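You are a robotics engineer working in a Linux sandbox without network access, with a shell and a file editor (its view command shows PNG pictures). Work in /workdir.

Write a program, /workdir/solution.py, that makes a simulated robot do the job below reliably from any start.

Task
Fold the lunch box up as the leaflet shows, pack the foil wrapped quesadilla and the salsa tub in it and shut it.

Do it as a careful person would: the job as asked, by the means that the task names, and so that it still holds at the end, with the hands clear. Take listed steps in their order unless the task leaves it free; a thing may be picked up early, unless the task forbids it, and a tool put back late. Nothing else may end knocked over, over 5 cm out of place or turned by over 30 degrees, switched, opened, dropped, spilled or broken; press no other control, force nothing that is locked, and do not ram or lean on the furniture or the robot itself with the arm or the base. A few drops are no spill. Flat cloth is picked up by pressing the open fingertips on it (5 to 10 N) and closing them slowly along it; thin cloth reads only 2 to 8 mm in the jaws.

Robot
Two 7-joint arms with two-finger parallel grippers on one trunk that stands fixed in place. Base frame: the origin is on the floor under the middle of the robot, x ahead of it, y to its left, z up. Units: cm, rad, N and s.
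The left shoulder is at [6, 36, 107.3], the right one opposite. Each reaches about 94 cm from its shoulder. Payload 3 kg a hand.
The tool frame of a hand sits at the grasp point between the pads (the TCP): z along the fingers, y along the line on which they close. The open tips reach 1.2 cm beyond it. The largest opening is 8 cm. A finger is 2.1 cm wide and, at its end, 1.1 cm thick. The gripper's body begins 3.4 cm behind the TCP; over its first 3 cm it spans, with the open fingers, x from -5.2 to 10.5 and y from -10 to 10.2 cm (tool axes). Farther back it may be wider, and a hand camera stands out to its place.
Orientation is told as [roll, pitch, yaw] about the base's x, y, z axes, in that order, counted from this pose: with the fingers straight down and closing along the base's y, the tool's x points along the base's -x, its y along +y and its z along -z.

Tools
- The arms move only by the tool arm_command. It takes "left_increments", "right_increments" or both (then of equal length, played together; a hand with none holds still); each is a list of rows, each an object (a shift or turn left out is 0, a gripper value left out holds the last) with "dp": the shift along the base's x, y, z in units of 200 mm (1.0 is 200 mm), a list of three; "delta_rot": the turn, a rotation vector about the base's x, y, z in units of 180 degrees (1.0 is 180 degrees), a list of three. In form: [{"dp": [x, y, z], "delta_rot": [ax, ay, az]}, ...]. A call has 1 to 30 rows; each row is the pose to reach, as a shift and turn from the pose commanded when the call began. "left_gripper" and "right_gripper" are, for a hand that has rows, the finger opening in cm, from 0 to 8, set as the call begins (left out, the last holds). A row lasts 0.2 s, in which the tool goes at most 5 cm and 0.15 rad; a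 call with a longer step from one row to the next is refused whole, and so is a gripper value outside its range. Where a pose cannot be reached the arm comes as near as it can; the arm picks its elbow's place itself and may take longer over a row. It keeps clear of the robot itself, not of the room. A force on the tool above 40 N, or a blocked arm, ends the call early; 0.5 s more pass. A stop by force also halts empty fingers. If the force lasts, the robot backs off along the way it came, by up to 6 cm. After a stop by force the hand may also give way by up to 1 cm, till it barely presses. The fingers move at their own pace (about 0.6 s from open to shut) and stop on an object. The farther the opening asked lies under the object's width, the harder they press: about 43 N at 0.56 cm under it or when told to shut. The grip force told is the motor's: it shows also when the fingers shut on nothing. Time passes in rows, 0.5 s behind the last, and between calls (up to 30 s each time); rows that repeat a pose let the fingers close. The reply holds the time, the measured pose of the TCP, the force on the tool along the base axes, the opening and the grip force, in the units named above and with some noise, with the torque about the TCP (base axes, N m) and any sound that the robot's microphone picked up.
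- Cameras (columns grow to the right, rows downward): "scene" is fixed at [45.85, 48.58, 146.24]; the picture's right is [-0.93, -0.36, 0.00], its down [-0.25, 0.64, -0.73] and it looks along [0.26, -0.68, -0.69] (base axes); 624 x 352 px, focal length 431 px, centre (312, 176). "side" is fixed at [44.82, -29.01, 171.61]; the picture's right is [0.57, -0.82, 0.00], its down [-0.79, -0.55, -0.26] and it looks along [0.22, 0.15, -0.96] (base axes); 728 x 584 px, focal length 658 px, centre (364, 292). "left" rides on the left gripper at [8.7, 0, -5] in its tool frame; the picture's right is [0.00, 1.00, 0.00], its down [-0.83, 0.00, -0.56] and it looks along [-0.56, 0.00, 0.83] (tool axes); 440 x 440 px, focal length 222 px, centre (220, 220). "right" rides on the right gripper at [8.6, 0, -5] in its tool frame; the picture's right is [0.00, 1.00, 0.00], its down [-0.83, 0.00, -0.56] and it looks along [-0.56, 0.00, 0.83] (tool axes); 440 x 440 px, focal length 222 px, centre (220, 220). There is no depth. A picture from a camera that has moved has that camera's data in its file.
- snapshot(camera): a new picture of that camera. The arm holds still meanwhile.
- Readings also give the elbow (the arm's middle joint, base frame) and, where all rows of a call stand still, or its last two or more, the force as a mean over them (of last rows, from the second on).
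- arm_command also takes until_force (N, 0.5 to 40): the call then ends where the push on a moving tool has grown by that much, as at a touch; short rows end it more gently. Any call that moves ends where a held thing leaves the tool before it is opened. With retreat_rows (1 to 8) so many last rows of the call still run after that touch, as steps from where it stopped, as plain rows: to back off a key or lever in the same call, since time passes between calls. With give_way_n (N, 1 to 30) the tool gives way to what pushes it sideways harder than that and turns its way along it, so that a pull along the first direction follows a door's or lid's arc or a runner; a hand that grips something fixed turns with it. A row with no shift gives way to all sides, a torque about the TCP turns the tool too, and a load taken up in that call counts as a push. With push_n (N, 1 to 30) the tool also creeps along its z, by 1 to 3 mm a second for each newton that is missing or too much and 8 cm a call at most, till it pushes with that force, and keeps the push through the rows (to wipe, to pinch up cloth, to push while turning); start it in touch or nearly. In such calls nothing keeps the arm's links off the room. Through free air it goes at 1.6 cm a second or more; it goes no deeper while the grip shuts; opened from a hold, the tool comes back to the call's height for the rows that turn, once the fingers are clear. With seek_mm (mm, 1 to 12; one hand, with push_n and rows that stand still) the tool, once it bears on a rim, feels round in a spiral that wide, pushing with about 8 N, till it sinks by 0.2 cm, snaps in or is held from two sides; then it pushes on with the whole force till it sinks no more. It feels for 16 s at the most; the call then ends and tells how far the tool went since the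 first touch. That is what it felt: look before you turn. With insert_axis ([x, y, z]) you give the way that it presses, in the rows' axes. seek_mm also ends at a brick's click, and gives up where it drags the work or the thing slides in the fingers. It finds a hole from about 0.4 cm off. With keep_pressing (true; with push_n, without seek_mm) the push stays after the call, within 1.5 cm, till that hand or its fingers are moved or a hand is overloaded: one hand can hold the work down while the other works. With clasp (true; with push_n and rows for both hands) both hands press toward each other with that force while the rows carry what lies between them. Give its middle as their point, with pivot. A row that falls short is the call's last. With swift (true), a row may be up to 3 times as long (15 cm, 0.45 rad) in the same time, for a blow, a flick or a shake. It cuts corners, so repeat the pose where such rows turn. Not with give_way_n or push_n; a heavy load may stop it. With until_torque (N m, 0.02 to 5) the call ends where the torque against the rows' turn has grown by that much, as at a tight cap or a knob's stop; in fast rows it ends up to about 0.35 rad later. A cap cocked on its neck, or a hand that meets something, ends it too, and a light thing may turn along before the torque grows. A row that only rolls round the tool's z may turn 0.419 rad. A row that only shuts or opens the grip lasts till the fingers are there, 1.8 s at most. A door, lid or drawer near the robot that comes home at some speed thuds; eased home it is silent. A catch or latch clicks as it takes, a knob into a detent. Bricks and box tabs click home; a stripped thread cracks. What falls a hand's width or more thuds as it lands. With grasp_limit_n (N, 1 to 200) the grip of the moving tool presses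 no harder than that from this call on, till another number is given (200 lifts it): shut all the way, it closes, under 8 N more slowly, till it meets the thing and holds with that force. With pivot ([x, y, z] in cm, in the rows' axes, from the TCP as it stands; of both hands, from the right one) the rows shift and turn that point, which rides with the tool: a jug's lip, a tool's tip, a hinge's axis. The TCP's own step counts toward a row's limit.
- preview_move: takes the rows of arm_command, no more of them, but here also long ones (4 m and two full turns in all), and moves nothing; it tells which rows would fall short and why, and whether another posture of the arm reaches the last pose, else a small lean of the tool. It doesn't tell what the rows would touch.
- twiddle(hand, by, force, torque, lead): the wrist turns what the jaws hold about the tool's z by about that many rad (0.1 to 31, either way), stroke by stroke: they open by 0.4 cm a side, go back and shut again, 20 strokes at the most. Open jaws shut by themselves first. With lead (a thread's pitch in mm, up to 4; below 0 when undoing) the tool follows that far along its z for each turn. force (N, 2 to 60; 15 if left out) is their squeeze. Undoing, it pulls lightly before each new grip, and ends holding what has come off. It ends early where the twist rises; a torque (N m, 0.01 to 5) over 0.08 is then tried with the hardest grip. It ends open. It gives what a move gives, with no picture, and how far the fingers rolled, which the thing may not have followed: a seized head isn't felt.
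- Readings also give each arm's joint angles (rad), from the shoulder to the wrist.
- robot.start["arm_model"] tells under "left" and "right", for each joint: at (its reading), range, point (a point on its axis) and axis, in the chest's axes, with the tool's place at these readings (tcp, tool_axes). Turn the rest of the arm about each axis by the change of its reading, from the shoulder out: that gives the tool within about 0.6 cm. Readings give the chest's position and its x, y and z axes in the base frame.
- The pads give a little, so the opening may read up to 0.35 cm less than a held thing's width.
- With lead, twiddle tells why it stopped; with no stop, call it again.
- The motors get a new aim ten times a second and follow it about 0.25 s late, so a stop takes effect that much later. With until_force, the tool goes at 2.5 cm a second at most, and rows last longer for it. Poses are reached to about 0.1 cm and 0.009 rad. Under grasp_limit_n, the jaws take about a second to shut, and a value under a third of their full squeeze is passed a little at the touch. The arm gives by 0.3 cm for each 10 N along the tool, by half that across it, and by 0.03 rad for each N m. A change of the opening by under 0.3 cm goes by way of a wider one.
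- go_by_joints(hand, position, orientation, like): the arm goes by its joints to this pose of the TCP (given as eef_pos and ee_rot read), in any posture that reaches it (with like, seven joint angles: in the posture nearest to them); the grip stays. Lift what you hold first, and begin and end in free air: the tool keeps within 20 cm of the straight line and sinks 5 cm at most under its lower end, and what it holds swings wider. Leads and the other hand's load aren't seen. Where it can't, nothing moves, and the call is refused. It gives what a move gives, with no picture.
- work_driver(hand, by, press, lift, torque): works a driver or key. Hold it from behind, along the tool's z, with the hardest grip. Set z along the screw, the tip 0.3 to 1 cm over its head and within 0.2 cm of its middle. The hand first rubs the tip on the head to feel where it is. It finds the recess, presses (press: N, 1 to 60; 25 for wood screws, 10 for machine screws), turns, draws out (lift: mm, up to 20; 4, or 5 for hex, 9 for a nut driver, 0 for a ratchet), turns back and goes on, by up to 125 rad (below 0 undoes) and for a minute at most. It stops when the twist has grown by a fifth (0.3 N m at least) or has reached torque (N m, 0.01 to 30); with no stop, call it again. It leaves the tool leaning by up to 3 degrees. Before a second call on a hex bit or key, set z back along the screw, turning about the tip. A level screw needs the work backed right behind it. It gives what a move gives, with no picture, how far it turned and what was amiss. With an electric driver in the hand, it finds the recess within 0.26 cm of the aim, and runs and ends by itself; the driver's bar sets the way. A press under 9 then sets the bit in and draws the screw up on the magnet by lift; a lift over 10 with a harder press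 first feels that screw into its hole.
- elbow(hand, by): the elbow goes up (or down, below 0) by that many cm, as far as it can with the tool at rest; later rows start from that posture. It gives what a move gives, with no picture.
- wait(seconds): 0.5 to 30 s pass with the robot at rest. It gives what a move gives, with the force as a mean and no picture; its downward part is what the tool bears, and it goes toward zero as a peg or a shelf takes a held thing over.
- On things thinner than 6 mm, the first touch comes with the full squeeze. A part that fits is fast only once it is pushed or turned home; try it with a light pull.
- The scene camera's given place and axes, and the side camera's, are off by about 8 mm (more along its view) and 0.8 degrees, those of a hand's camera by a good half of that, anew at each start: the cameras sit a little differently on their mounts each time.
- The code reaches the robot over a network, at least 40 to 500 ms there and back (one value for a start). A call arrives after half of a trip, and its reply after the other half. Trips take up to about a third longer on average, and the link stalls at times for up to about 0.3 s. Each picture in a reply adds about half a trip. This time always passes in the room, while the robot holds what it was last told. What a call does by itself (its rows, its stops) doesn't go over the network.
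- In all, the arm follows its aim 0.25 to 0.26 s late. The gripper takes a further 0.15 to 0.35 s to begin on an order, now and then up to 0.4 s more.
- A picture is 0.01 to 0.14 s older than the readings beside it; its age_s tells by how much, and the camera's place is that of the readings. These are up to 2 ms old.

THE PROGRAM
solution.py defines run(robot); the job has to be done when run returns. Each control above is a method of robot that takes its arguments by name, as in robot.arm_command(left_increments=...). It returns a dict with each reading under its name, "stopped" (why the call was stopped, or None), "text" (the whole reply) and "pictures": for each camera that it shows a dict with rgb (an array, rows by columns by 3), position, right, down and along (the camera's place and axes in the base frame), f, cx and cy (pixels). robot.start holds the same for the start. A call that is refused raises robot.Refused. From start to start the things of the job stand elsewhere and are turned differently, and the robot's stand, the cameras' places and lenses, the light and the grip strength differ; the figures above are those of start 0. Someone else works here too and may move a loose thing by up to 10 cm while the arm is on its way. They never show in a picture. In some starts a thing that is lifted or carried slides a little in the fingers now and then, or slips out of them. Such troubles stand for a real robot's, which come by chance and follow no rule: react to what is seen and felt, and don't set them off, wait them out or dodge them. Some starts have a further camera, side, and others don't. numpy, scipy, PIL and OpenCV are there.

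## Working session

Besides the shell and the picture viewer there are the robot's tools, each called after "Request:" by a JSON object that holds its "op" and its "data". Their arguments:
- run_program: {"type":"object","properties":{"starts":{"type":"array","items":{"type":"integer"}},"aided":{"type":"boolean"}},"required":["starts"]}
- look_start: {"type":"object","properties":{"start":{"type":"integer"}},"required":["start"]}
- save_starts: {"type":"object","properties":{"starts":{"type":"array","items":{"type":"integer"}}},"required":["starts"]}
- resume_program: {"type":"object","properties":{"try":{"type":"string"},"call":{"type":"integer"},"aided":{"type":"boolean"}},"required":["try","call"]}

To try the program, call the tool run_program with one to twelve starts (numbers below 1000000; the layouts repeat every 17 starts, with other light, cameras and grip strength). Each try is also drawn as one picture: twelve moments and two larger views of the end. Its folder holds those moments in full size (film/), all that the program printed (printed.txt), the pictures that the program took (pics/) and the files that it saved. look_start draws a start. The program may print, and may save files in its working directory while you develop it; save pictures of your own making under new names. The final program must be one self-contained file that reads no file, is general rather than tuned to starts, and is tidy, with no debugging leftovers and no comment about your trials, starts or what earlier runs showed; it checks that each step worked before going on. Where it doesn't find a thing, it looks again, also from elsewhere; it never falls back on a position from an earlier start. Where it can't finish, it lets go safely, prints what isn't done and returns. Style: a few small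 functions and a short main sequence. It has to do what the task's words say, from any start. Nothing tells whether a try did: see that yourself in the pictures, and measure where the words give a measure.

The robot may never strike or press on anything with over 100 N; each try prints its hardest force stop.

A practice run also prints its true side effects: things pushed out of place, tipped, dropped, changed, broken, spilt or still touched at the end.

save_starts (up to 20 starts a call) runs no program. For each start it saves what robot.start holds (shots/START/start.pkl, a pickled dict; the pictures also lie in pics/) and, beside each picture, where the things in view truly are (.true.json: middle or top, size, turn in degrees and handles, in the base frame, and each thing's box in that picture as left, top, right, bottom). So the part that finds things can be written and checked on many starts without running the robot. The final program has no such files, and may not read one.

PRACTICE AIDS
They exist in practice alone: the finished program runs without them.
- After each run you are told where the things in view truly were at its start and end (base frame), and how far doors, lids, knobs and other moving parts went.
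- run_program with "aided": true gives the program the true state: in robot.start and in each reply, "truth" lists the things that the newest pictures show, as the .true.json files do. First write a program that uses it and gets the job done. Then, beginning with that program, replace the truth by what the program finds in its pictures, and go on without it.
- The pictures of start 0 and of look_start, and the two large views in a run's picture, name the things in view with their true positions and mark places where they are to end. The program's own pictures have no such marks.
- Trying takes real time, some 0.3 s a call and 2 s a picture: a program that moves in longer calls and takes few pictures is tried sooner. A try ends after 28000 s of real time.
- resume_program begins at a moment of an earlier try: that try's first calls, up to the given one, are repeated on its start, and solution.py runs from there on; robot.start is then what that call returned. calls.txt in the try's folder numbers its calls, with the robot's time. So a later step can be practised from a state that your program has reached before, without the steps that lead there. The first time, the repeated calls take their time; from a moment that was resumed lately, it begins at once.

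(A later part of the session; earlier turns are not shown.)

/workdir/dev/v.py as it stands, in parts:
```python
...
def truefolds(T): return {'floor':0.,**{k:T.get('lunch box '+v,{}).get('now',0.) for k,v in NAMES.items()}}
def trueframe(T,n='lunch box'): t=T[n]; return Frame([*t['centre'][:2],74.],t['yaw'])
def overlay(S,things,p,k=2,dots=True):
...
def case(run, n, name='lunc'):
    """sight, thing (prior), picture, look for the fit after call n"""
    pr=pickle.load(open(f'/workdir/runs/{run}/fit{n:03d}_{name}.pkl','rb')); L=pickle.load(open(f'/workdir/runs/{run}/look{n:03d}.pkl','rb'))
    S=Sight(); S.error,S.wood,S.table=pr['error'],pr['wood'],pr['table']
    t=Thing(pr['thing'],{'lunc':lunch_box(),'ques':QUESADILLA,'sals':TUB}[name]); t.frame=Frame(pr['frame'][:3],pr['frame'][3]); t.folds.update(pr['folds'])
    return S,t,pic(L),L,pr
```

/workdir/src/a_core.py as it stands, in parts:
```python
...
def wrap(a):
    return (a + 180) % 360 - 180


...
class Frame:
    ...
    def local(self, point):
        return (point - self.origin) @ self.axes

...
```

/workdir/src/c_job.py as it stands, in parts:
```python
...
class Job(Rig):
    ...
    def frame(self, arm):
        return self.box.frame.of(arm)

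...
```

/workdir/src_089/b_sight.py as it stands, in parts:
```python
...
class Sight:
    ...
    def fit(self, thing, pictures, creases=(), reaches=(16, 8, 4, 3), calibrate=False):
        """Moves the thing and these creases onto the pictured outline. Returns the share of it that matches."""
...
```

```bash
cd /workdir; sed -n 1,340p src/d_steps.py
```

```text
# ---------------------------------------------------------------- fingers on the card

def face(crease, flat, up, a, r):
    """The point r from the crease on the outside of a panel that is folded by a, and the outside's normal."""
    normal = sind(a) * flat - cosd(a) * up
    return crease + r * (cosd(a) * flat + sind(a) * up) + .15 * normal, normal


def bearing(frame, contact, turn, gap=0., toward=None, overlap=0.):
    """The pose in which a fingertip bears on a panel: the one that lies toward a direction, or else both, shut."""
    point, normal = contact
    sides = (-1, 1) if toward is None else (np.sign(turn[:, 1] @ toward),)
    finger = np.array([(x, k * (gap / 2 + back * (1.1 + .41 * d)), 1.2 - d)
                       for k in sides for x in (-1, 1) for back in (0, 1) for d in (0, 1.6)])
    tip = np.array([0, np.mean(sides) * (gap / 2 + (1.1 + .41 * overlap if overlap else .55)), 1.2 - overlap])
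    return frame.pose(point + normal * ((tip - finger) @ turn.T @ normal).max(), turn, tip)


def standing(frame, u, v, w, turn):
    """The pose with the fingertips over (u, v) and their lowest corner at w."""
    return frame.pose((u, v, w + .9 * abs(turn[2, 0])), turn)


def on_front(frame, u, lean, fold, depth=2.2, tipped=0.):
    """The pose that grips the front wall at this fold, with the floor tipped up about its back crease."""
    foot, a = np.array([u, 5.27 - 10.54 * cosd(tipped), .15 + 10.54 * sind(tipped)]), fold + tipped
    return frame.pose(foot + (4.93 - depth) * np.array([0, -cosd(a), sind(a)]), rot(X, 90 - a) @ hand(0, lean))


def grip_card(arm):
    arm.stay(grip=0)
    check(.12 < arm.gap < .6, 'the card is not in the fingers')


def stand_on(arm, frame, u, v, turn, newtons):
    arm.reach(standing(frame, u, v, .8, turn))
    arm.press(newtons)


def lift_off(arm, height=0.):
    arm.shift(1.6 * Z, step=.5)
    if height:
        arm.shift(height * Z)


# ---------------------------------------------------------------- making room

def feel_table(job):
    arm = job.left
    x, y, _ = max(job.box.frame.point(PRESS_POINTS.reshape(-1, 3)), key=lambda point: -abs(point[1] + 3))
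    arm.fly(job.at(x, y).of(arm).pose((0, 0, 2), hand(0)), 10 * Z, 0, elbow_out=3)
    arm.stay(10, push_n=5)
    check(arm.force[2] > 2.5, 'the table was not felt')
    job.sight.table = arm.aim[0][2] - 1.5
    lift_off(arm)
    job.park(arm)


def get_bearings(job):
    """Finds the blank, then learns from it the table's height and how the cameras sit."""
    job.survey()
    job.sight.learn_wood(job.pictures)
    job.find_box(job.pictures, spread=180, calibrate=True)
    feel_table(job)
    job.find_box(job.pictures, spread=8, calibrate=True)
    job.edge, job.right_end = job.sight.table_sides(job.pictures)
    for food in job.food:
        job.find_food(food, job.pictures)


def grasp_turn(job, food):
    """The turn of the hand that closes across the food and keeps best clear of the wall beside the table."""
    def cost(option):
        camera, skew = option
        outline = np.array([(10.5, 0, 0), (-5.2, 0, 0), (2.2, 10.2, 0), (2.2, -10.2, 0), (-2.2, 10.2, 0), (-2.2, -10.2, 0)])
        beyond = job.right_end + 1 - food.frame.origin[1] - (outline @ hand(camera)[1]).min()
        return max(beyond, 0) + abs(skew) / 15 * (food is job.food[0]) + abs(camera - 180) / 200
    skews = range(-30, 31, 15) if food is job.food[0] else range(0, 180, 15)
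    options = [(food.frame.yaw % 180 + half + skew, skew) for half in (0, 180, 360) for skew in skews]
    return hand(min((option for option in options if 95 < option[0] < 395), key=cost)[0])


def pick(job, food):
    """Takes the food by its upper part, so that the hand need not go deep into the box."""
    arm = job.right
    if job.carried is food and arm.gap > 3:
        return
    job.carried = None

    def pose(height):
        return food.frame.point((0, 0, height)), grasp_turn(job, food)

    def still_there():
        return job.sight.fills_outline(food, *job.snap(arm, gap=arm.gap))
    for _ in range(5):
        before = food.frame.origin
        arm.fly(pose(11), 3 * Z, 7.4)
        job.find_food(food, job.snap(arm))
        if np.linalg.norm(food.frame.origin - before) > 2.5:
            continue
        arm.reach(pose(4), step=3)
        if arm.feel(pose(food.height + .25)) and still_there():
            arm.stay(3, grip=0, grasp_limit_n=15)
            if 3.5 < arm.gap < 5.2:
                job.carried = food
                return arm.shift(4 * Z, step=2)
            arm.stay(grip=7.4)
    raise Failed(f'the {food.name} is not in the fingers')


def put(job, pose):
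    """Lowers the food until it stands, and lets go."""
    arm, food = job.right, job.carried
    check(arm.gap > 3, f'the {food.name} slipped out')
    arm.feel(pose)
    check(arm.gap > 3 and arm.pose[0][2] < pose[0][2] + 1.3, f'the {food.name} met something on its way down')
    arm.stay(grip=arm.gap + .6, grasp_limit_n=200)
    job.carried = None
    arm.shift(4 * Z, step=1.5)


def set_aside(job, food):
    """Moves food that lies within the sweep of the flaps to a free place by the table's right end."""
    sight = job.sight
    if not job.carried and food.corners(food.frame, food.folds)[0][..., 1].max() < -36.5:
        return
    free = np.uint8(sight.map(job.pictures, 0, like_wood) > .4)
    for thing in job.food:
        outline = thing.corners(thing.frame, thing.folds)[0][0]
        cv2.fillConvexPoly(free, sight.cells(outline), int(thing is food), shift=4)
        cv2.polylines(free, [sight.cells(outline)], True, int(thing is food), 7 if thing is food else 1, shift=4)
    y = max(job.right_end + 12, -43)
    room = cv2.distanceTransform(free, cv2.DIST_L2, 3)[:, np.searchsorted(sight.ys, y)] * sight.CELL
    x = sight.xs[(10 * np.minimum(room, 6.5) - abs(sight.xs - 50)).argmax()]
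    pick(job, food)
    food.frame = Frame((x, y, sight.table), 0)
    job.right.move((food.frame.point((0, 0, 6)), hand(180)), (food.frame.point((0, 0, 4)), hand(180)), step=3)
    job.snap(job.right)
    put(job, (food.frame.point((0, 0, food.height + .2)), hand(180)))
    job.right.shift(6 * Z)
    job.find_food(food, job.snap(job.right))


PRESS_POINTS = np.array([[(-12.5, 3, 0), (12.5, 3, 0)], [(0, -7.5, 0), (0, 17.5, 0)],
                         [(-12, -3, 0), (5, 16, 0)], [(12, -3, 0), (-5, 16, 0)]])


def drag(job, goal):
    """Two fingertips pull the blank along. It slips under them, so they go a quarter farther than it should."""
    start, middle = job.box.frame, np.array([0, 4, 0])
    turn = np.clip(1.25 * wrap(goal.yaw - start.yaw), -50, 50)
    shift = 1.25 * (goal.point(middle) - start.point(middle))

    def frame_at(f):
        yaw = start.yaw + f * turn
        return Frame(start.point(middle) + f * shift - rot(Z, yaw) @ middle, yaw)

    def azimuth(pair):
        return np.degrees(np.arctan2(*(pair[0] - pair[1])[1::-1]))

    def awkward(pair):
        nearest = min(frame_at(f).point(pair)[:, 0].min() for f in (0, 1))
        return abs(wrap(start.yaw + azimuth(pair) + turn / 2 - 82)) + 20 * max(0, job.edge + 3 - nearest)
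    pair = min([*PRESS_POINTS, *PRESS_POINTS[:, ::-1]], key=awkward)

    def pose(arm, f, w):
        frame, point = frame_at(f), pair[job.arms.index(arm)]
        lean = np.clip(56 - frame.point(point)[0], 0, 18)
        upright = frame.axes @ hand(azimuth(pair) + 90 + 90 * arm.side)
        return Frame(frame.point(point), 0).pose((0, 0, w + sind(lean)), rot(Y, lean) @ upright)
    for arm in job.arms:
        arm.fly(pose(arm, 0, 8), grip=0, elbow_out=3 - 4 * arm.side)
    job.play({arm: [pose(arm, 0, .7)] for arm in job.arms}, step=2)
    job.play({arm: [arm.aim] * 5 for arm in job.arms}, push_n=5)
    job.box.frame = frame_at(.5)
    with suppress(Failed):
        job.play({arm: [pose(arm, f, arm.aim[0][2] - pose(arm, 0, 0)[0][2]) for f in np.linspace(0, 1, 8)[1:]]
                  for arm in job.arms}, step=.7, push_n=5)
        job.box.frame = frame_at(.8)
    job.play({arm: [(arm.aim[0] + w * Z, arm.aim[1]) for w in (.2, .5, 1.5, 8)] for arm in job.arms})


def bring_to_edge(job):
    """Turns the blank in the open, then lays it with its front wall over the table's edge."""
    for _ in range(12):
        for arm in job.arms:
            job.view(arm)
        job.find_box(job.snap(*job.arms), ('front', 'back') if job.box.folds['front'] else ())
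        goal, (u, v, _) = job.at(job.edge + 7.2, -9), job.at(job.edge + 7.2, -9).local(job.box.frame.origin)
        turn = abs(wrap(goal.yaw - job.box.frame.yaw))
        if turn < 4 and abs(u) < 1.5 and abs(v) < .8:
            return
        drag(job, goal if turn < 25 else job.at(max(job.edge + 13, 40), -11))
    raise Failed('the blank does not follow the fingers')


# ---------------------------------------------------------------- front and back walls

def lift_front(job):
    """The right hand holds the blank down while a pad of the left lifts the overhanging wall, then grips it."""
    left, right = job.arms
    frame, turn = job.frame(left), rot(X, 17) @ hand(0, -8)

    def pad(a, overlap, bite, gap=7.):
        r = 4.93 - bite
        edge = face(np.array([6.1, -5.27, .15]), -Y, Z, a, r)[0]
        return frame.pose(edge + overlap * rot(X, 17) @ -Z, turn, (0, -np.sign(turn[1, 1]) * gap / 2, 1.2))
    left.fly(pad(0, -3.5, -2.5), 6 * Z, 7, elbow_out=7)
    right.fly(standing(job.frame(right), 6, 5.8, 4, hand(0, -6)), 4 * Z, 8, elbow_out=7)
    right.reach(standing(job.frame(right), 6, 5.8, .8, hand(0, -6)))
    left.reach(*[pad(0, 1.2, bite) for bite in (-1.5, -.6, .4)], step=.5)
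    right.press(26)
    job.box.frame = Frame(frame.point((0, .5, 0)), frame.yaw)
    frame = job.frame(left)
    lifting = (0, 1.2, 0), (12, 1.2, .2), (25, 1.2, .15), (40, 1.63, .1), (60, 2.2, .1)
    left.move(*[pad(a, *keyed(a, lifting)) for a in (3, 7, 12, 18, 25, 32, 39, 46, 53, 60, 67)], step=1)
    for gap in (4.5, 2, 0):
        left.move(pad(69, 2.2, 0, max(gap, .3)), grip=gap)
    check(.12 < left.gap < .6, 'the front wall is not in the fingers')


def raise_front(job):
    """Creases the back wall by tipping the floor up, and folds the front wall far over so that it stays up."""
    left, right = job.arms
    bring_to_edge(job)
    lift_front(job)
    frame, turn = job.frame(right), hand(270, 30)

    def wall(fold, tipped=0):
        return on_front(frame.of(left), 6.1, -8, fold, tipped=tipped)
    lift_off(right)
    right.move(standing(frame, 11.4, 12, 3, hand(0)), standing(frame, 11.4, 12, 3, turn), standing(frame, 11.4, 7.8, 1.5, turn))
    stand_on(right, frame, 11.4, 7.8, turn, 14)
    left.move(*[wall(69 - a, a) for a in (*range(0, 69, 4), *range(60, 19, -5))], step=1.5)
    lift_off(right)
    right.move(standing(frame, 11.4, 10, 8, turn), standing(frame, 11.4, 20, 14, turn))
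    left.move(wall(65, 5), wall(80, 2.5), wall(88, 2))
    left.move(wall(90), wall(90), grip=1)
    left.reach(wall(90))
    grip_card(left)
    left.move(*[wall(a) for a in (95, 100, 105, 110, 114, 118, *range(112, 71, -8))], step=1.5)
    left.let_go()
    job.look(right, dict(front=60, back=19))
    check(job.box.folds['front'] > 45 and job.box.folds['back'] > 9, 'the walls did not take their creases')


def raise_back(job):
    """The left hand pins a side flap while the right sweeps the lid, and with it the back wall, far over."""
    left, right = job.arms
    frame, turn, start = job.frame(right), hand(270, 20), job.box.folds['back']
    crease = np.array([3.5, 5.27, .15])

    def by_edge(a, overlap, behind=0):
        return frame.pose(face(crease + behind * Y, Y, Z, a, 19.7)[0], turn, (1, 0, 1.2 - overlap))

    def by_face(a, r=None):
        return frame.pose(face(crease, Y, Z, a, r or np.interp(a, (75, 110, 140), (17.7, 16, 12)))[0], turn, (1, 0, 1.2))
    left.fly(standing(frame.of(left), 17, 0, 4, hand(0, -8)), 7 * Z, 6, elbow_out=5)
    stand_on(left, frame.of(left), 17, 0, hand(0, -8), 20)
    overlap = np.clip(19.7 * sind(start) - 1.5, 1.5, 4)
    right.fly(frame.offset(by_edge(start, 0), (8, 0, 12)), grip=0)
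    right.fly(by_edge(start, -3, 1.5), 5 * Z)
    right.move(by_edge(start, overlap, 1.5))
    right.move(*[by_edge(a, np.interp(a, (start, 70), (overlap, 2))) for a in np.linspace(start, 70, 12)],
               *[by_face(a) for a in range(75, 141, 5)], step=2.5)
    right.move(by_face(146), step=.5)
    right.move(*[by_face(a) for a in range(140, 64, -5)], by_face(65, 23), step=3)
    lift_off(left, 9)
    job.look(right, dict(front=60, back=70, lid=0))
    check(job.box.folds['back'] > 55, 'the back wall does not stay up')


# ---------------------------------------------------------------- ears and side walls

# Grips on the front wall: the place along it, the hand's lean, the wall's fold, the depth and the elbow's place.
CARRYING, LEANING, UPRIGHT = (5.2, -4, 80, 2.2, 7), (5.2, -29, 82, 2.2, None), (3.6, -2, 80, 2.2, 8)
LOCKED = (4.2, -33, 88, 1.8, -2)


def release(job):
    if job.holder:
        job.holder.let_go(7)
        job.box.folds['front'] = 88 if job.grip is LOCKED else 62
        job.holder = job.grip = None


def swing_front(job, fold):
    """Turns the holder about the front crease till the wall stands at this fold."""
    frame, (p, R) = job.box.frame, job.holder.aim
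    crease, turn = frame.point((0, -5.27, .15)), frame.axes @ rot(X, job.box.folds['front'] - fold) @ frame.axes.T
    job.holder.move((crease + turn @ (p - crease), turn @ R), turn=.06)
    job.box.folds['front'] = fold


def take_hold(job, arm, grip):
    (u, lean, fold, depth, *posture), frame = grip, job.frame(arm)
    first, via, gap = (fold, frame.axes @ (5, -5, 4), 3) if grip is LOCKED else (76, 3 * Z, 6)
    arm.fly(on_front(frame, u, lean, first, -1), via, gap, *posture)
    arm.reach(on_front(frame, u, lean, first, depth), step=2)
    if gap > 3:
        arm.stay(grip=3)
    grip_card(arm)
    arm.shift(max(arm.force[2] - 2, 0) / 33 * Z)
    job.holder, job.grip, job.box.folds['front'] = arm, grip, first
    swing_front(job, fold)


def carry_box(job, goal):
    start, (p, R) = job.box.frame, job.holder.aim
    end = goal.point(start.local(p)), goal.axes @ start.axes.T @ R
    job.holder.move((p + .4 * Z, R), goal.offset(end, .4 * Z), step=2.5, turn=.08)
    job.holder.move(end, step=.2)
    job.box.frame = goal


def hold_box(job, arm, grip, place):
    """Has the arm hold the box by its front wall at this place. Returns the box's frame for the other arm."""
    goal = job.at(*place)

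    def off():
        return np.linalg.norm(job.box.frame.origin - goal.origin) + abs(wrap(job.box.frame.yaw - goal.yaw)) / 3
    for _ in range(4):
        if (job.holder, job.grip) != (arm, grip) or arm.gap < .12:
            release(job)
            job.park(arm.other)
            job.look(arm, {crease: job.box.folds[crease] for crease in ('front', 'back')})
            take_hold(job, arm, grip if grip is LOCKED or off() < 4 else CARRYING)
        if off() > 2.5:
            carry_box(job, goal)
        if job.grip is grip:
            frame = job.look(arm.other, dict(back=job.box.folds['back']))
            if off() < 2.5:
                return frame
    raise Failed('the box does not stay at its place')


# For each angle of an ear: the hand's camera, lean and roll, and the finger's place along and up the ear.
BACK_EAR_PAD = ((-18, 5, -30, 0, 4.2, 2.8), (0, 0, -30, 0, 4.1, 2.8), (30, -15, -30, 8, 3.8, 2.7),
```

```bash
cd /workdir; sed -n 341,700p src/d_steps.py
```

```text
                (60, -65, -30, 15, 3.6, 2.7), (90, -75, -28, 20, 3.6, 2.8))
BACK_EAR = (40, -80, -31, 12, 3.6, 2.8), (80, -88, -31, 14, 3.5, 2.8), (120, -95, -26, 20, 3.3, 3), (168, -98, -23, 23, 3.1, 3)
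FRONT_EAR = (0, -20, -22, 0, 3.3, 2.2),
FRONT_EAR_LOCKED = (0, -30, -22, 10, 3.3, 2.6), (70, -60, -22, 20, 3.3, 2.8)


def on_ear(job, arm, wall, a, table, gap=0.):
    camera, lean, roll, r, up = keyed(a, table)
    k, fold = (1 if wall == 'back' else -1), job.box.folds[wall]
    if table is BACK_EAR:
        lean += .35 * (88 - fold) * np.clip(a / 60 - 1, 0, 1)
    contact = face(np.array([8, k * (5.27 + up * cosd(fold)), .15 + up * sind(fold)]), X, rot(X, k * fold) @ Z, a, r)
    return bearing(job.frame(arm), contact, hand(camera, lean, roll), gap, contact[1] if gap else None)


def start_back_ear(job, arm):
    """A pad reaches in behind the ear, under the lid's wing, and turns it out to where shut fingers can get at it."""
    frame = job.frame(arm)
    path = [on_ear(job, arm, 'back', a, BACK_EAR_PAD, 7) for a in (-18, *range(-10, 101, 10), *range(90, 49, -10))]
    arm.fly(frame.offset(path[0], (5, 0, 3)), 5 * Z, 7, elbow_out=4 - 6 * arm.side)
    arm.move(frame.offset(path[0], (2.5, 0, .5)), path[0], step=3)
    arm.move(*path[1:], frame.offset(path[-1], (2, 0, 5.5)), step=1.5)
    job.box.folds[arm.name + ' back ear'] = 50


def fold_ear(job, arm, wall, table, start, top, **posture):
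    """Folds an ear over to top; it springs back to about half of that."""
    frame = job.frame(arm)
    path = [on_ear(job, arm, wall, a, table) for a in np.linspace(start, top, 16)]
    first = frame.offset(path[0], (0, -1.2 * (start == 0), 0))
    arm.fly(frame.offset(first, (3, 0, 6)), grip=0, **posture)
    arm.move(frame.offset(first, (1, 0, 4)), first, step=3)
    arm.move(*path, *path[-3:], step=1.2)
    back = [on_ear(job, arm, wall, a, table) for a in np.linspace(top, .42 * top, 8)]
    arm.move(*back, frame.offset(back[-1], (1, 0, 5)), step=2.5)
    job.box.folds[f'{arm.name} {wall} ear'] = .51 * top


def on_flap(a, r, v):
    return face(np.array([8.33, v, .15]), X, Z, a, r)


def crease_flap(job, arm, folds, top):
    """The holder lifts the box so that a finger gets under the side flap's end, which is then folded up to top."""
    frame, holder, turn, usual = job.frame(arm), job.holder, hand(0, -28), job.box.folds['front']
    swing_front(job, folds[0])
    p, R = holder.aim

    def lifted(f):
        return p + 4.3 * f * Z, frame.axes @ rot(-Y, 6 * f) @ frame.axes.T @ R

    def under(point, overlap):
        return frame.pose(point, turn, (-1, 0, 1.2 - overlap))

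    def by_edge(a, overlap, out=0):
        return under((8.33 + 10.75 * cosd(a) + out, -3, .15 + 10.75 * sind(a)), overlap)
    holder.move(lifted(1), step=1)
    arm.fly(under((21, -3, 6.3), -2), 3 * Z, 0, elbow_out=4 - 6 * arm.side)
    arm.move(under((21, -3, 6.3), 3.5), under((19.7, -3, 6.3), 3.5), step=2)
    fractions = np.linspace(0, 1, 8)
    job.play({arm: [under((19.5 - 2.9 * f ** 1.5, -3, 6.3 + .8 * f), 3.3) for f in fractions],
              holder: [lifted(1 - f) for f in fractions]}, step=.7)
    arm.move(*[by_edge(a, np.interp(a, (40, 70), (3.3, 2))) for a in range(45, 71, 5)], step=1.5)
    swing_front(job, folds[1])
    over = [bearing(frame, on_flap(a, 9, -3), turn) for a in np.linspace(72, top, 6)]
    arm.move(*over, *over[::-1], by_edge(60, 2), by_edge(50, 2), by_edge(42, 2, 1.5), by_edge(42, -5, 1.5), step=1.5)
    swing_front(job, usual)
    job.look(arm, {arm.name + ' side': 45, 'back': job.box.folds['back']})
    check(job.box.folds[arm.name + ' side'] > 30, 'the side flap does not stay up')


def roll_in(job, arm):
    """One finger stands the side flap up and rolls it over the ears, then the other closes on it from outside."""
    frame = job.frame(arm)

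    def inner_wall(a):
        rim = min(.75 * a, 70)
        crease = np.array([8.33 - .7 * sind(rim), -.7, 5.24 + .7 * cosd(rim)])
        contact = face(crease, Z, -X, a, np.interp(a, (90, 145), (3.5, 3.4)))
        return bearing(frame, contact, hand(270, 0, np.interp(a, (40, 100), (20, 4))), 5, -X)
    start = min(job.box.folds[arm.name + ' side'] - 6, 46)
    up = [bearing(frame, on_flap(a, 10.75, -.7), hand(270, 0, 20), 5, -X, 1.6) for a in np.linspace(start, 90, 8)]
    arm.fly(frame.offset(up[0], 1.5 * X), 6 * Z, 5, elbow_out=1 - 3 * arm.side)
    arm.move(*up, step=1.5)
    arm.move(*[inner_wall(a) for a in range(10, 141, 10)], step=1)
    arm.move(frame.pose((8, -.7, 1.9), hand(270, 0, 2)), step=.5)
    for gap in (3.2, 1.4):
        arm.stay(grip=gap)


def click_home(job, arm):
    """Pinches the double wall and presses on its rim with the palm until the tabs click into the floor."""
    pose = job.frame(arm).pose((8, -.7, 1.15), hand(270))
    for _ in range(3):
        arm.reach(pose, step=.3)
        arm.stay(3, grip=.85)
        arm.stay(12, push_n=28)
        arm.stay(3, grip=3)
        arm.aim = arm.pose
        if job.clicks >= 2:
            break
        arm.shift(Z)
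        arm.stay(grip=1.4)
    arm.shift(7 * Z)
    check(job.clicks >= 2, 'the tabs did not click home')
    job.box.folds.update({f'{arm.name} {panel}': 90 for panel in ('side', 'rim', 'inner', 'front ear', 'back ear')}, front=88, back=88)


FIRST_PLACE, SECOND_PLACE, LAST_PLACE = (53, -10), (54, -17), (48, -5)


def fold_right_ears(job):
    arm = job.right
    hold_box(job, job.left, LEANING, FIRST_PLACE)
    if job.box.folds['right back ear'] < 30:
        start_back_ear(job, arm)
    fold_ear(job, arm, 'front', FRONT_EAR, 0, 165, elbow_out=-2)
    job.look(arm, dict(back=job.box.folds['back']))
    fold_ear(job, arm, 'back', BACK_EAR, 30, 165, elbow_out=-12, twist=2)
    job.view(arm, rise=False)


def crease_right_flap(job):
    hold_box(job, job.left, LEANING, FIRST_PLACE)
    crease_flap(job, job.right, (78, 72), 112)


def fold_left_ears(job):
    arm = job.left
    hold_box(job, job.right, UPRIGHT, FIRST_PLACE)
    fold_ear(job, arm, 'front', FRONT_EAR, 0, 145, elbow_out=10)


def lock_right_side(job):
    """The left hand keeps both walls upright, by the back wall and the front ear, while the right rolls its side in."""
    left, right = job.arms
    frame = hold_box(job, right, UPRIGHT, FIRST_PLACE)

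    def clamp(u, v, w):
        return frame.pose((u, v, w), hand(180, 75), (-1.05, 3.1, 1.2))
    swing_front(job, 90)
    left.fly(clamp(14, 11, 7.5), 4 * Z, 6.2, elbow_out=4)
    left.move(clamp(8, 11, 5.9), clamp(8, 6.2, 5.9), step=1.5)
    left.reach(clamp(7.5, 5.45, 4.9), step=.6)
    left.stay(8, push_n=15, insert_axis=[0, 0, -1], keep_pressing=True)
    release(job)
    job.look(right, {'front': 92, 'back': 87, 'right side': job.box.folds['right side']})
    check(min(job.box.folds['front'], job.box.folds['back']) > 81, 'the walls are not held upright')
    job.clicks = 0
    roll_in(job, right)
    left.aim = left.pose
    left.shift(1.5 * Z, step=.3)
    left.move(frame.offset(left.aim, (7, 1, 1)), frame.offset(left.aim, (10, 1, 9)))
    click_home(job, right)


def crease_left_flap(job):
    arm = job.left
    hold_box(job, job.right, LOCKED, SECOND_PLACE)
    if job.box.folds['left back ear'] < 30:
        start_back_ear(job, arm)
    fold_ear(job, arm, 'back', BACK_EAR, 35, 163, elbow_out=None)
    fold_ear(job, arm, 'front', FRONT_EAR_LOCKED, 55, 168, elbow_out=10)
    crease_flap(job, arm, (88, 88), 88)


def lock_left_side(job):
    hold_box(job, job.right, LOCKED, SECOND_PLACE)
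    job.clicks = 0
    roll_in(job, job.left)
    release(job)
    click_home(job, job.left)


# ---------------------------------------------------------------- packing and shutting

def place_box(job):
    """Carries the open box to where both hands can get at it from the sides."""
    left = job.left
    hold_box(job, left, LOCKED, LAST_PLACE)
    release(job)
    job.view(left, 17.5)


def pack(job, food):
    arm, (u, v, w) = job.right, ((2.1, -.45, 1.9) if food is job.food[0] else (-2.5, -1.5, 2.1))
    pick(job, food)
    arm.move(job.frame(arm).pose((22, -3, 5), hand(270)))
    job.snap(arm)
    frame = job.look(job.left, fly=False).of(arm)
    arm.move(*[frame.pose(place, hand(270)) for place in ((16, -3, 8), (u, -3, 8), (u, v, 6.8))], step=3)
    put(job, frame.pose((u, v, w), hand(270)))
    job.packed.append(food)
    arm.move(frame.pose((u, -3, 9), hand(270)))
    job.snap(arm)
    arm.move(frame.pose((22, -3, 9), hand(270)))
    job.look(job.left, fly=False)


HINGE = np.array([0, 5.53, 5.18])


def along_lid(a):
    return np.array([0, -sind(a), cosd(a)])


def fold_wing(job, arm):
    """From the side, one finger turns the lid's wing in, and both then pinch it flat against the lid."""
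    frame, turn = job.frame(arm), hand(180, 70)
    crease = HINGE + 6.5 * along_lid(-3) + 7.2 * X
    path = [bearing(frame, face(crease, X, -Y, a, 3), turn, 4, -Y) for a in (*range(0, 91, 10), *range(99, 136, 9))]
    arm.fly(frame.offset(path[0], (5, 1.2, 0)), 6 * Z, 4, elbow_out=2 - 2 * arm.side)
    arm.move(frame.offset(path[0], 1.2 * Y), *path, step=1.5)
    arm.move(*[frame.pose(crease + (-2.5, -.2, 0), turn)] * 6, step=.5, grip=0, grasp_limit_n=15)
    check(.35 < arm.gap < 2.2, 'the wing is not in the fingers')
    job.box.folds[arm.name + ' wing'] = 103


def leave_wing(job, arm):
    arm.stay(grip=5, grasp_limit_n=200)
    arm.move(job.frame(arm).offset(arm.aim, (8, 0, 1)), step=2)


def astride(frame, lid, flap, roll):
    """One finger on the lid and the other on its tuck flap, which that sets to the given fold."""
    turn = rot(X, roll) @ hand(0, -8)
    reach = 10.17 + .15 * np.tan(np.radians(flap / 2)) - 3.5 * sind(flap - 90 + lid - roll) / sind(flap)
    return frame.pose(HINGE + X + reach * along_lid(lid) + .15 * along_lid(lid - 90), turn, (0, np.sign(turn[1, 1]) * 1.75, 1.2))


# For each angle of the lid: the tuck flap's fold and the hand's roll.
SHUTTING = (-3, 110, -30), (60, 112, 15), (68, 110, 14), (76, 100, 9), (84, 92, 3), (91.5, 90, 0)


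def fold_wings(job):
    left, right = job.arms
    frame = job.look(left, dict(lid=job.box.folds['lid']))
    top = [frame.pose(HINGE + 3.5 * X + r * along_lid(-3), hand(0, -12)) for r in (15.6, 11.6)]
    left.fly(top[0], 3 * Z, 4, elbow_out=5)
    left.move(top[1], step=2)
    grip_card(left)
    fold_wing(job, right)
    left.let_go(5, 4)
    left.move(frame.offset(left.aim, 18 * X))
    fold_wing(job, left)
    leave_wing(job, right)


def shut_lid(job):
    """The right hand folds the tuck flap and leads it in behind the front wall; the left holds lid, then box, still."""
    left, right = job.arms
    frame = job.look(right, {'lid': 0})
    crease, turn = HINGE + X + 10.17 * along_lid(-3), rot(X, -30) @ hand(0, -8)
    path = [bearing(frame, face(crease, along_lid(-3), along_lid(87), a, 3.3), turn, 3.5, -Y) for a in range(0, 101, 10)]
    right.fly(frame.offset(path[0], 1.5 * Y), 5 * Z, 3.5)
    right.move(*path, astride(frame, *SHUTTING[0]), step=1.5)
    leave_wing(job, left)
    job.box.folds['tuck'] = 110

    def rim(u, w):
        return job.frame(left).pose((u, 0, w), hand(180, 80), (-1.05, 0, 1.2))
    left.move(rim(15, 10), grip=6, step=2.5)
    frame = job.look(left, fly=False).of(right)
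    left.move(rim(8.2, 7), step=2.5)
    left.reach(rim(8.05, 5.9))
    left.stay(8, push_n=15, insert_axis=[0, 0, -1], keep_pressing=True)
    right.move(*[astride(frame, a, *keyed(a, SHUTTING)) for a in (*range(0, 61, 5), 63, 66, 69, 72, 76, 80, 84, 88, 91.5)], step=1.2)
    lift_off(right, 8)
    left.aim = left.pose
    lift_off(left)
    left.move(frame.of(left).offset(left.aim, (8, 0, 8)))
    job.look(right, dict(lid=90, tuck=90))


# ---------------------------------------------------------------- the job

def recover(job):
    """Frees both hands from the box and looks the table over afresh."""
    for arm in job.arms:
        arm.aim = arm.pose
        if arm is job.left or not job.carried:
            arm.stay(grip=max(arm.gap, 3), grasp_limit_n=200)
        arm.shift(Z, step=.5)
        arm.shift(-6 * arm.aim[1][:, 2], step=2)
        arm.shift(max(0, job.sight.table + 24 - arm.aim[0][2]) * Z)
    job.holder = job.grip = None
    if job.edge:
        job.survey()
        job.find_box(job.pictures, [crease for crease, fold in job.box.folds.items() if 5 < fold < 85])
        for food in job.food:
            if food not in (*job.packed, job.carried):
                job.find_food(food, job.pictures)


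def attempt(job, step, *arguments):
    """Does a step, with two more tries if it fails. Returns None, or the last problem."""
    problem = None
    for _ in range(3):
        try:
            if problem:
                recover(job)
            return step(job, *arguments)
        except Failed as failure:
            problem = failure
    return problem


def run(robot):
    job = Job(robot)
    steps = [(get_bearings,), *[(set_aside, food) for food in job.food], (raise_front,), (raise_back,),
             (fold_right_ears,), (crease_right_flap,), (fold_left_ears,), (lock_right_side,),
             (crease_left_flap,), (lock_left_side,), (place_box,), *[(pack, food) for food in job.food],
             (fold_wings,), (shut_lid,)]
    for number, step in enumerate(steps):
        problem = attempt(job, *step)
        if problem:
            print(f'Stopped: {problem}. Not done:', ', '.join(s[0].__name__.replace('_', ' ') for s in steps[number:]))
            return
    print('The lunch box is folded, packed and shut.')
```

```bash
cd /workdir; cat dev/v.py; cat res.sh; cat mkd.sh; cat lg.sh; ls runs | tail -8
```

```text
import pickle, glob, time, sys
from PIL import Image
exec(open('/workdir/src/a_core.py').read()+open('/workdir/src/b_sight.py').read())
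np.set_printoptions(precision=2, suppress=True, linewidth=200)
def looks(d): return [pickle.load(open(f,'rb')) for f in sorted(glob.glob(f'/workdir/runs/{d}/look*.pkl'))]
def pic(L): p=Picture(L['picture'],L['camera']); p.rgb=L['picture']['rgb']; return p
NAMES={'front':'front wall','back':'back wall','lid':'lid','tuck':'tuck flap',**{f'{s} {a}':f'{s} {b}' for s in('left','right') for a,b in (('side','outer wall'),('rim','wall top'),('inner','inner wall'),('front ear','front ear'),('back ear','back ear'),('wing','lid wing'))}}
def truefolds(T): return {'floor':0.,**{k:T.get('lunch box '+v,{}).get('now',0.) for k,v in NAMES.items()}}
def trueframe(T,n='lunch box'): t=T[n]; return Frame([*t['centre'][:2],74.],t['yaw'])
def overlay(S,things,p,k=2,dots=True):
    im=cv2.resize(p.rgb,None,fx=k,fy=k,interpolation=cv2.INTER_CUBIC)
    for t in things:
        C=t.corners(t.frame,t.folds); s,tg,n=S.edges(C,p,3)
        for c in C: cv2.polylines(im,[np.int32(16*((p.pixels(c[1],S.error[p.camera]).clip(-2000,2000)+.5)*k-.5))],True,(0,90,255),1,cv2.LINE_AA,4)
        at=p.pixels(on_edges(C,s),S.error[p.camera]); q=at+s[:,3:]*(tg-(at*s[:,3:]).sum(1))[:,None]
        if dots:
            for x in q: cv2.circle(im,tuple(map(int,((x+.5)*k-.5)*16)),16,(255,0,0),-1,cv2.LINE_AA,4)
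    return im
def case(run, n, name='lunc'):
    """sight, thing (prior), picture, look for the fit after call n"""
    pr=pickle.load(open(f'/workdir/runs/{run}/fit{n:03d}_{name}.pkl','rb')); L=pickle.load(open(f'/workdir/runs/{run}/look{n:03d}.pkl','rb'))
    S=Sight(); S.error,S.wood,S.table=pr['error'],pr['wood'],pr['table']
    t=Thing(pr['thing'],{'lunc':lunch_box(),'ques':QUESADILLA,'sals':TUB}[name]); t.frame=Frame(pr['frame'][:3],pr['frame'][3]); t.folds.update(pr['folds'])
    return S,t,pic(L),L,pr
#!/bin/bash
# res.sh RUN STEP [LAST_STEP] [extra files]: build a dev solution that starts at that step of that run
cd /workdir; (echo "STATE = $(cat runs/$1/state$(printf %02d $2).txt)"; echo "LAST_STEP = ${3:-99}") > /tmp/state.py; ./mkd.sh /tmp/state.py "${@:4}"; grep -o "'call': [0-9]*" /tmp/state.py
#!/bin/bash
cd /workdir; ./mk2.sh src/a_core.py src/b_sight.py src/c_job.py src/d_steps.py src/probe.py "$@"
#!/bin/bash
cd /workdir; d=$(ls -d runs/* | tail -${1:-1}); for x in $d; do echo $x; sed -E 's/ [LR](BE|FE|IW|OW|WT)=(8[7-9]|9[0-3])\??//g' $x/log.txt | cut -c1-250; done
087_start9
088_start0
089_start0
089_start14
089_start9
090_start0
090_start14
090_start9
```

```bash
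cd /workdir; cat > /tmp/a.py <<'E'
exec(open('/workdir/dev/v.py').read())
S,t,p,L,pr=case('090_start14',362)
print(pr['creases'],t.folds)
q=S.fit(t,[p],pr['creases']); print(q)
Image.fromarray(overlay(S,[t],p)).save('/tmp/o.png')
E
python3 /tmp/a.py
```

```text
['back'] {'floor': 0.0, 'front': 88, 'back': np.float64(85.9162036447602), 'lid': np.float64(-0.5709031037820926), 'tuck': 0.0, 'left side': 90, 'left rim': 90, 'left inner': 90, 'left front ear': 90, 'left back ear': 90, 'left wing': 0.0, 'right side': 90, 'right rim': 90, 'right inner': 90, 'right front ear': 90, 'right back ear': 90, 'right wing': 0.0}
0.3515625
```

View /tmp/o.png

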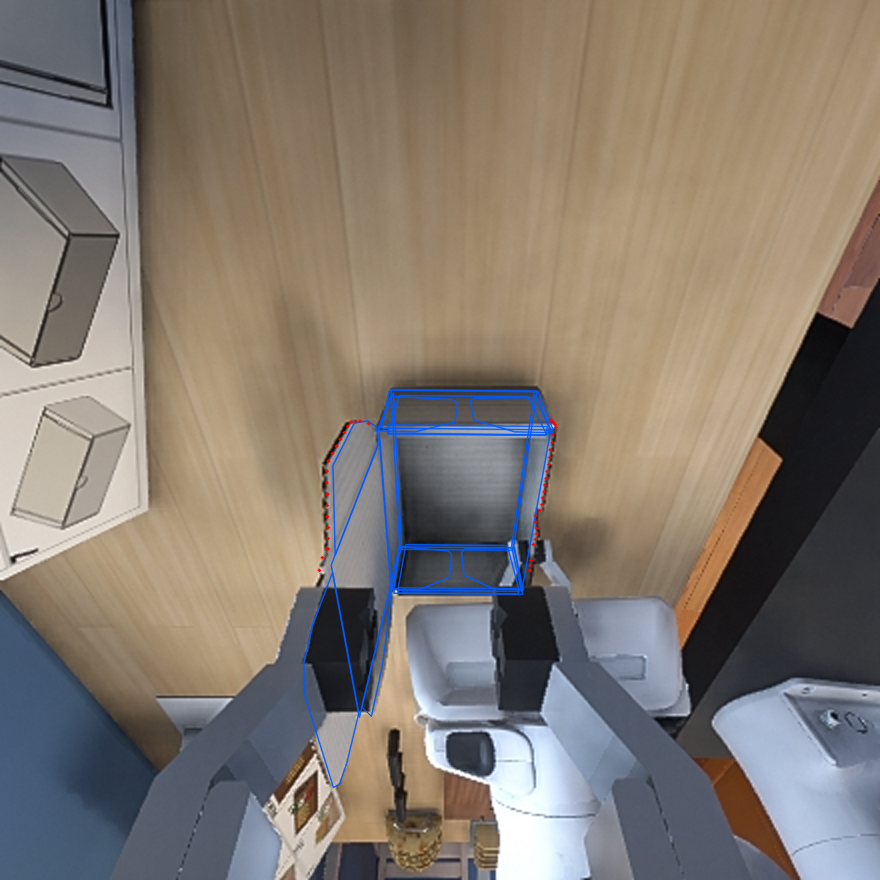

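```bash
cd /workdir; cat > /tmp/a.py <<'E'
exec(open('/workdir/dev/v.py').read())
S,t,p,L,pr=case('090_start14',362)
w=1+(p.colour-S.wood['right'])/.4
print(S.wood)
a=cv2.resize(p.rgb[170:300,140:300],None,fx=4,fy=4,interpolation=cv2.INTER_CUBIC)
b=cv2.resize(np.uint8(np.clip(w*128+40,0,255))[170:300,140:300],None,fx=4,fy=4,interpolation=cv2.INTER_CUBIC)
Image.fromarray(np.hstack([a,np.dstack([b]*3)])).save('/tmp/o.png')
for y in range(186,222,2): print(y, p.rgb[y,220:245].mean(0).round(), w[y,220:245].mean().round(2))
E
python3 /tmp/a.py
```

```text
{'left': np.float32(0.3089149), 'right': np.float32(0.36592627)}
186 [103.  89.  71.] 0.94
188 [93. 80. 65.] 0.93
190 [80. 69. 55.] 0.94
192 [82. 72. 60.] 0.82
194 [51. 45. 40.] 0.64
196 [62. 57. 53.] 0.43
198 [71. 66. 62.] 0.4
200 [80. 75. 71.] 0.39
202 [79. 73. 68.] 0.41
204 [88. 81. 76.] 0.43
206 [94. 87. 81.] 0.43
208 [93. 87. 81.] 0.41
210 [91. 85. 81.] 0.35
212 [103. 101. 104.] 0.05
214 [159. 163. 171.] -0.07
216 [161. 165. 173.] -0.09
218 [153. 157. 164.] -0.08
220 [142. 145. 150.] -0.05
```

View /tmp/o.png

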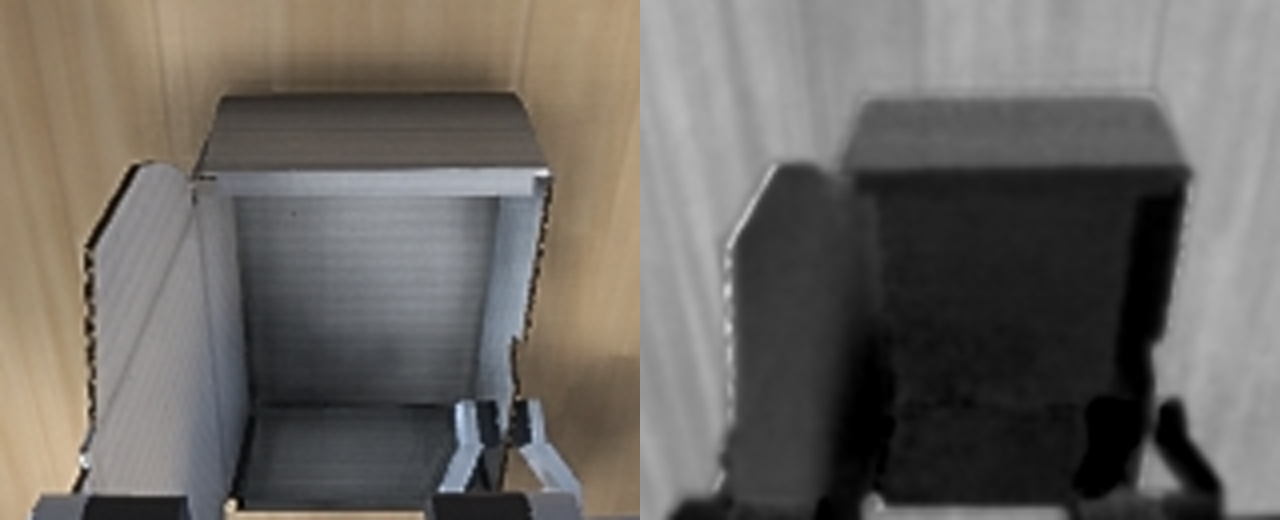

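```bash
cd /workdir; cat > dev/ev.py <<'E'
exec(open('/workdir/dev/v.py').read())
import os
src=open('/workdir/src/b_sight.py').read()
def evaluate(runs, variants):
    cases=[]
    for f in sorted(sum([glob.glob(f'/workdir/runs/{r}/fit*_lunc.pkl') for r in runs],[])):
        run=f.split('/')[-2]; n=int(f.split('/')[-1][3:6])
        if not os.path.exists(f'/workdir/runs/{run}/look{n:03d}.pkl') or os.path.exists(f'/workdir/runs/{run}/look{n-1:03d}.pkl') or n<30: continue
        cases.append((run,n))
    out={}
    for name,subs in variants.items():
        s=src
        for a,b in subs: assert a in s,a; s=s.replace(a,b)
        exec(s,globals())
        for run,n in cases:
            S,t,p,L,pr=case(run,n)
            if 'lunch box' not in L['fresh']: continue
            q=S.fit(t,[p],pr['creases']); B=trueframe(L['truth']); T=truefolds(L['truth'])
            e=B.local(t.frame.origin)
            out.setdefault((run,n,L['where']),[]).append((q,e[0],e[1],wrap(t.frame.yaw-B.yaw),max([abs(t.folds[c]-T[c]) for c in pr['creases']] or [0])))
    for k,v in out.items(): print(k[0],k[1],k[2][:20].ljust(20),' | '.join('%.2f %5.2f %5.2f %4.1f %2.0f'%x for x in v))
    A=np.array(list(out.values())); print('min q',A[:,:,0].min(0)); print('rms',np.sqrt((A[:,:,1:]**2).mean(0)))
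E
cat > /tmp/a.py <<'E'
exec(open('/workdir/dev/ev.py').read())
evaluate(['089*','090*'],{'a':[],'b':[('peak] > .45','peak] > .33')],'c':[('peak] > .45','peak] > .25')]})
E
python3 /tmp/a.py
```

```text
089_start0 136 raise_front:21       0.91  0.00 -0.01 -0.3  1 | 0.94  0.00 -0.01 -0.3  1 | 0.94  0.00 -0.01 -0.3  1
089_start0 159 raise_back:22        0.88  0.02 -0.06  0.2  3 | 0.89  0.01 -0.07  0.3  2 | 0.89  0.02 -0.07  0.3  2
089_start0 163 hold_box:10          0.69  0.10  0.07  0.7  3 | 0.71  0.10  0.08  0.7  3 | 0.73  0.10  0.08  0.7  3
089_start0 179 hold_box:10          0.84  0.08 -0.00 -0.0  3 | 0.85  0.08 -0.00 -0.0  3 | 0.85  0.08  0.01  0.0  3
089_start0 190 hold_box:15          0.87 -0.07  0.23 -1.2  3 | 0.87 -0.07  0.23 -1.2  3 | 0.87 -0.07  0.23 -1.2  3
089_start0 203 fold_right_ears:6    0.81  0.01  0.15 -1.0  2 | 0.90  0.02  0.16 -1.1  2 | 0.90  0.02  0.16 -1.1  2
089_start14 125 raise_front:21       0.72 -0.02  0.03 -0.2  3 | 0.74 -0.02  0.03 -0.2  2 | 0.76 -0.03  0.03 -0.2  1
089_start14 147 raise_back:22        0.64 -0.01  0.44 -1.8  4 | 0.64  0.01  0.70 -2.7  8 | 0.67 -0.03  0.22 -1.1  3
089_start14 151 hold_box:10          0.70  0.02  0.11  0.0  3 | 0.71  0.03  0.10  0.0  3 | 0.72  0.02  0.10  0.0  3
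089_start14 167 hold_box:10          0.81  0.03 -0.06 -0.5  2 | 0.82  0.03 -0.05 -0.5  2 | 0.82  0.03 -0.05 -0.5  2
089_start14 178 hold_box:15          0.84 -0.06  0.22 -0.4  3 | 0.85 -0.06  0.22 -0.4  3 | 0.86 -0.06  0.22 -0.4  3
089_start14 191 fold_right_ears:6    0.88 -0.01  0.16 -0.2  3 | 0.89 -0.01  0.16 -0.2  3 | 0.90 -0.01  0.16 -0.2  3
089_start14 198 hold_box:15          0.79 -0.00  0.11 -0.2  3 | 0.80 -0.01  0.12 -0.2  3 | 0.81 -0.01  0.12 -0.2  3
089_start14 211 crease_flap:25       0.77  0.01  0.09 -0.0  3 | 0.79  0.01  0.09 -0.0  3 | 0.81  0.00  0.09 -0.1  3
089_start14 217 hold_box:10          0.80  0.04  0.02  0.4  3 | 0.80  0.04  0.02  0.4  3 | 0.80  0.04  0.02  0.4  3
089_start14 228 hold_box:15          0.76  0.02  0.19  0.2  3 | 0.79  0.02  0.21  0.3  3 | 0.80  0.02  0.21  0.3  3
089_start14 236 hold_box:15          0.68  0.04  0.16  0.2  3 | 0.77  0.01  0.13  0.1  3 | 0.83  0.00  0.13  0.1  3
089_start14 249 lock_right_side:13   0.86 -0.03  0.10 -0.7  9 | 0.86 -0.03  0.10 -0.7  9 | 0.86 -0.02  0.11 -0.7  9
090_start0 136 raise_front:21       0.87 -0.06  0.02  0.0  1 | 0.90 -0.07  0.02  0.0  1 | 0.90 -0.07  0.02  0.0  1
090_start0 159 raise_back:22        0.89 -0.00  0.07 -0.3  3 | 0.88 -0.00  0.07 -0.3  2 | 0.88 -0.00  0.07 -0.3  2
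090_start0 163 hold_box:10          0.71  0.07  0.18  0.3  3 | 0.74  0.07  0.17  0.3  3 | 0.74  0.07  0.17  0.3  3
090_start0 179 hold_box:10          0.88  0.03 -0.09  0.1  3 | 0.88  0.03 -0.09  0.1  3 | 0.88  0.03 -0.09  0.1  3
090_start0 190 hold_box:15          0.88 -0.08  0.17 -0.4  2 | 0.89 -0.08  0.17 -0.4  2 | 0.89 -0.08  0.17 -0.4  2
090_start0 203 fold_right_ears:6    0.78 -0.03  0.11 -0.5  2 | 0.82 -0.03  0.09 -0.5  2 | 0.82 -0.03  0.09 -0.5  2
090_start0 210 hold_box:15          0.89  0.02  0.13 -0.6  2 | 0.90  0.03  0.13 -0.6  2 | 0.90  0.03  0.13 -0.6  2
090_start0 223 crease_flap:25       0.91 -0.11  0.12 -0.4  3 | 0.93 -0.10  0.12 -0.3  3 | 0.93 -0.10  0.12 -0.3  3
090_start0 229 hold_box:10          0.92 -0.00  0.05  0.4  2 | 0.92 -0.00  0.05  0.4  2 | 0.92 -0.00  0.05  0.4  2
090_start0 240 hold_box:15          0.84  0.16  0.30  0.8  3 | 0.87  0.17  0.30  0.8  3 | 0.88  0.17  0.29  0.8  3
090_start0 248 hold_box:15          0.85  0.07  0.16  0.5  2 | 0.86  0.07  0.16  0.5  2 | 0.88  0.08  0.17  0.6  2
090_start0 261 lock_right_side:13   0.91 -0.19  0.14  0.0  2 | 0.91 -0.18  0.15 -0.0  2 | 0.91 -0.18  0.15 -0.0  2
090_start0 289 hold_box:10          0.89 -0.01  0.05 -0.5  2 | 0.90 -0.01  0.06 -0.5  2 | 0.92 -0.01  0.05 -0.5  2
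090_start0 300 hold_box:15          0.83 -0.01  0.21  1.0  2 | 0.83 -0.01  0.21  1.0  2 | 0.83 -0.01  0.21  1.0  2
090_start0 329 crease_flap:25       0.84 -0.01  0.31  1.1  3 | 0.86 -0.01  0.31  1.1  3 | 0.86 -0.01  0.31  1.1  3
090_start0 331 hold_box:15          0.84 -0.01  0.30  1.0  2 | 0.87 -0.01  0.30  1.0  2 | 0.87 -0.01  0.30  1.0  2
090_start0 352 hold_box:10          0.86 -0.05  0.06  0.5  3 | 0.88 -0.05  0.08  0.5  2 | 0.88 -0.05  0.08  0.5  2
090_start0 363 hold_box:15          0.91  0.00  0.17 -0.4  1 | 0.92  0.00  0.16 -0.4  1 | 0.92  0.00  0.16 -0.4  1
090_start0 388 pack:12              0.79  0.08  0.15  2.0  0 | 0.86  0.08  0.15  1.9  0 | 0.86  0.08  0.15  1.9  0
090_start0 410 pack:12              0.81  0.08  0.15  1.9  0 | 0.88  0.07  0.14  1.8  0 | 0.88  0.07  0.14  1.8  0
090_start0 412 fold_wings:2         0.84  0.03  0.19  1.1  1 | 0.87  0.03  0.19  1.2  1 | 0.87  0.03  0.19  1.2  1
090_start0 436 shut_lid:3           0.94 -0.01  0.18 -0.2  1 | 0.94 -0.01  0.18 -0.2  1 | 0.94 -0.01  0.18 -0.2  1
090_start0 444 shut_lid:14          0.45  0.51  0.18  0.1  0 | 0.64  0.25  0.11  0.8  0 | 0.66  0.26  0.11  0.8  0
090_start14 137 raise_front:21       0.81 -0.03 -0.03 -0.2  1 | 0.84 -0.03 -0.03 -0.2  1 | 0.85 -0.03 -0.03 -0.2  1
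090_start14 159 raise_back:22        0.64 -0.01  0.01 -0.5  3 | 0.66 -0.01 -0.01 -0.4  3 | 0.71 -0.02 -0.08 -0.1  3
090_start14 163 hold_box:10          0.68  0.09 -0.04 -0.4  4 | 0.69  0.09 -0.04 -0.4  4 | 0.69  0.09 -0.04 -0.4  4
090_start14 179 hold_box:10          0.83  0.03 -0.16 -0.2  3 | 0.85  0.03 -0.15 -0.1  3 | 0.85  0.03 -0.15 -0.1  3
090_start14 190 hold_box:15          0.76 -0.07  0.17 -1.0  3 | 0.78 -0.08  0.16 -1.0  3 | 0.81 -0.08  0.17 -1.0  3
090_start14 203 fold_right_ears:6    0.80 -0.06  0.09 -0.5  2 | 0.82 -0.06  0.09 -0.5  2 | 0.86 -0.06  0.11 -0.6  2
090_start14 210 hold_box:15          0.78 -0.01  0.12 -0.7  2 | 0.79 -0.01  0.12 -0.7  2 | 0.80 -0.01  0.12 -0.7  2
090_start14 223 crease_flap:25       0.77  0.02  0.11 -0.3  3 | 0.78  0.02  0.12 -0.3  3 | 0.79  0.02  0.13 -0.4  3
090_start14 229 hold_box:10          0.80  0.07 -0.02  0.3  2 | 0.80  0.07 -0.02  0.3  2 | 0.82  0.06 -0.05  0.3  2
090_start14 240 hold_box:15          0.78  0.04  0.17  0.2  3 | 0.78  0.05  0.18  0.3  3 | 0.80  0.04  0.19  0.3  3
090_start14 248 hold_box:15          0.66  0.04  0.14  0.2  2 | 0.78  0.01  0.10  0.0  2 | 0.82 -0.00  0.11  0.1  3
090_start14 261 lock_right_side:13   0.84 -0.30  0.07 -0.7  4 | 0.84 -0.30  0.07 -0.7  4 | 0.84 -0.29  0.07 -0.7  4
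090_start14 288 hold_box:10          0.64  0.00 -0.07 -0.9  3 | 0.88 -0.03 -0.07 -0.7  3 | 0.90 -0.03 -0.07 -0.7  3
090_start14 299 hold_box:15          0.70  0.11  0.20  0.7  2 | 0.81  0.06  0.17  0.7  2 | 0.82  0.06  0.17  0.7  2
090_start14 328 crease_flap:25       0.91 -0.02  0.14  0.8  2 | 0.91 -0.01  0.14  0.8  2 | 0.92 -0.01  0.15  0.9  2
090_start14 330 hold_box:15          0.91 -0.02  0.11  0.8  2 | 0.91 -0.02  0.12  0.8  2 | 0.92 -0.02  0.12  0.8  2
090_start14 351 hold_box:10          0.55 -0.03  0.15  0.0  2 | 0.89 -0.06  0.07  0.0  2 | 0.88 -0.07  0.07  0.0  2
090_start14 362 hold_box:15          0.35 -0.05  0.19 -0.9  1 | 0.82 -0.10  0.16 -1.1  1 | 0.92 -0.11  0.15 -1.1  1
min q [0.35 0.64 0.66]
rms [[0.1  0.15 0.7  2.71]
 [0.08 0.17 0.75 2.84]
 [0.08 0.14 0.68 2.66]]
```

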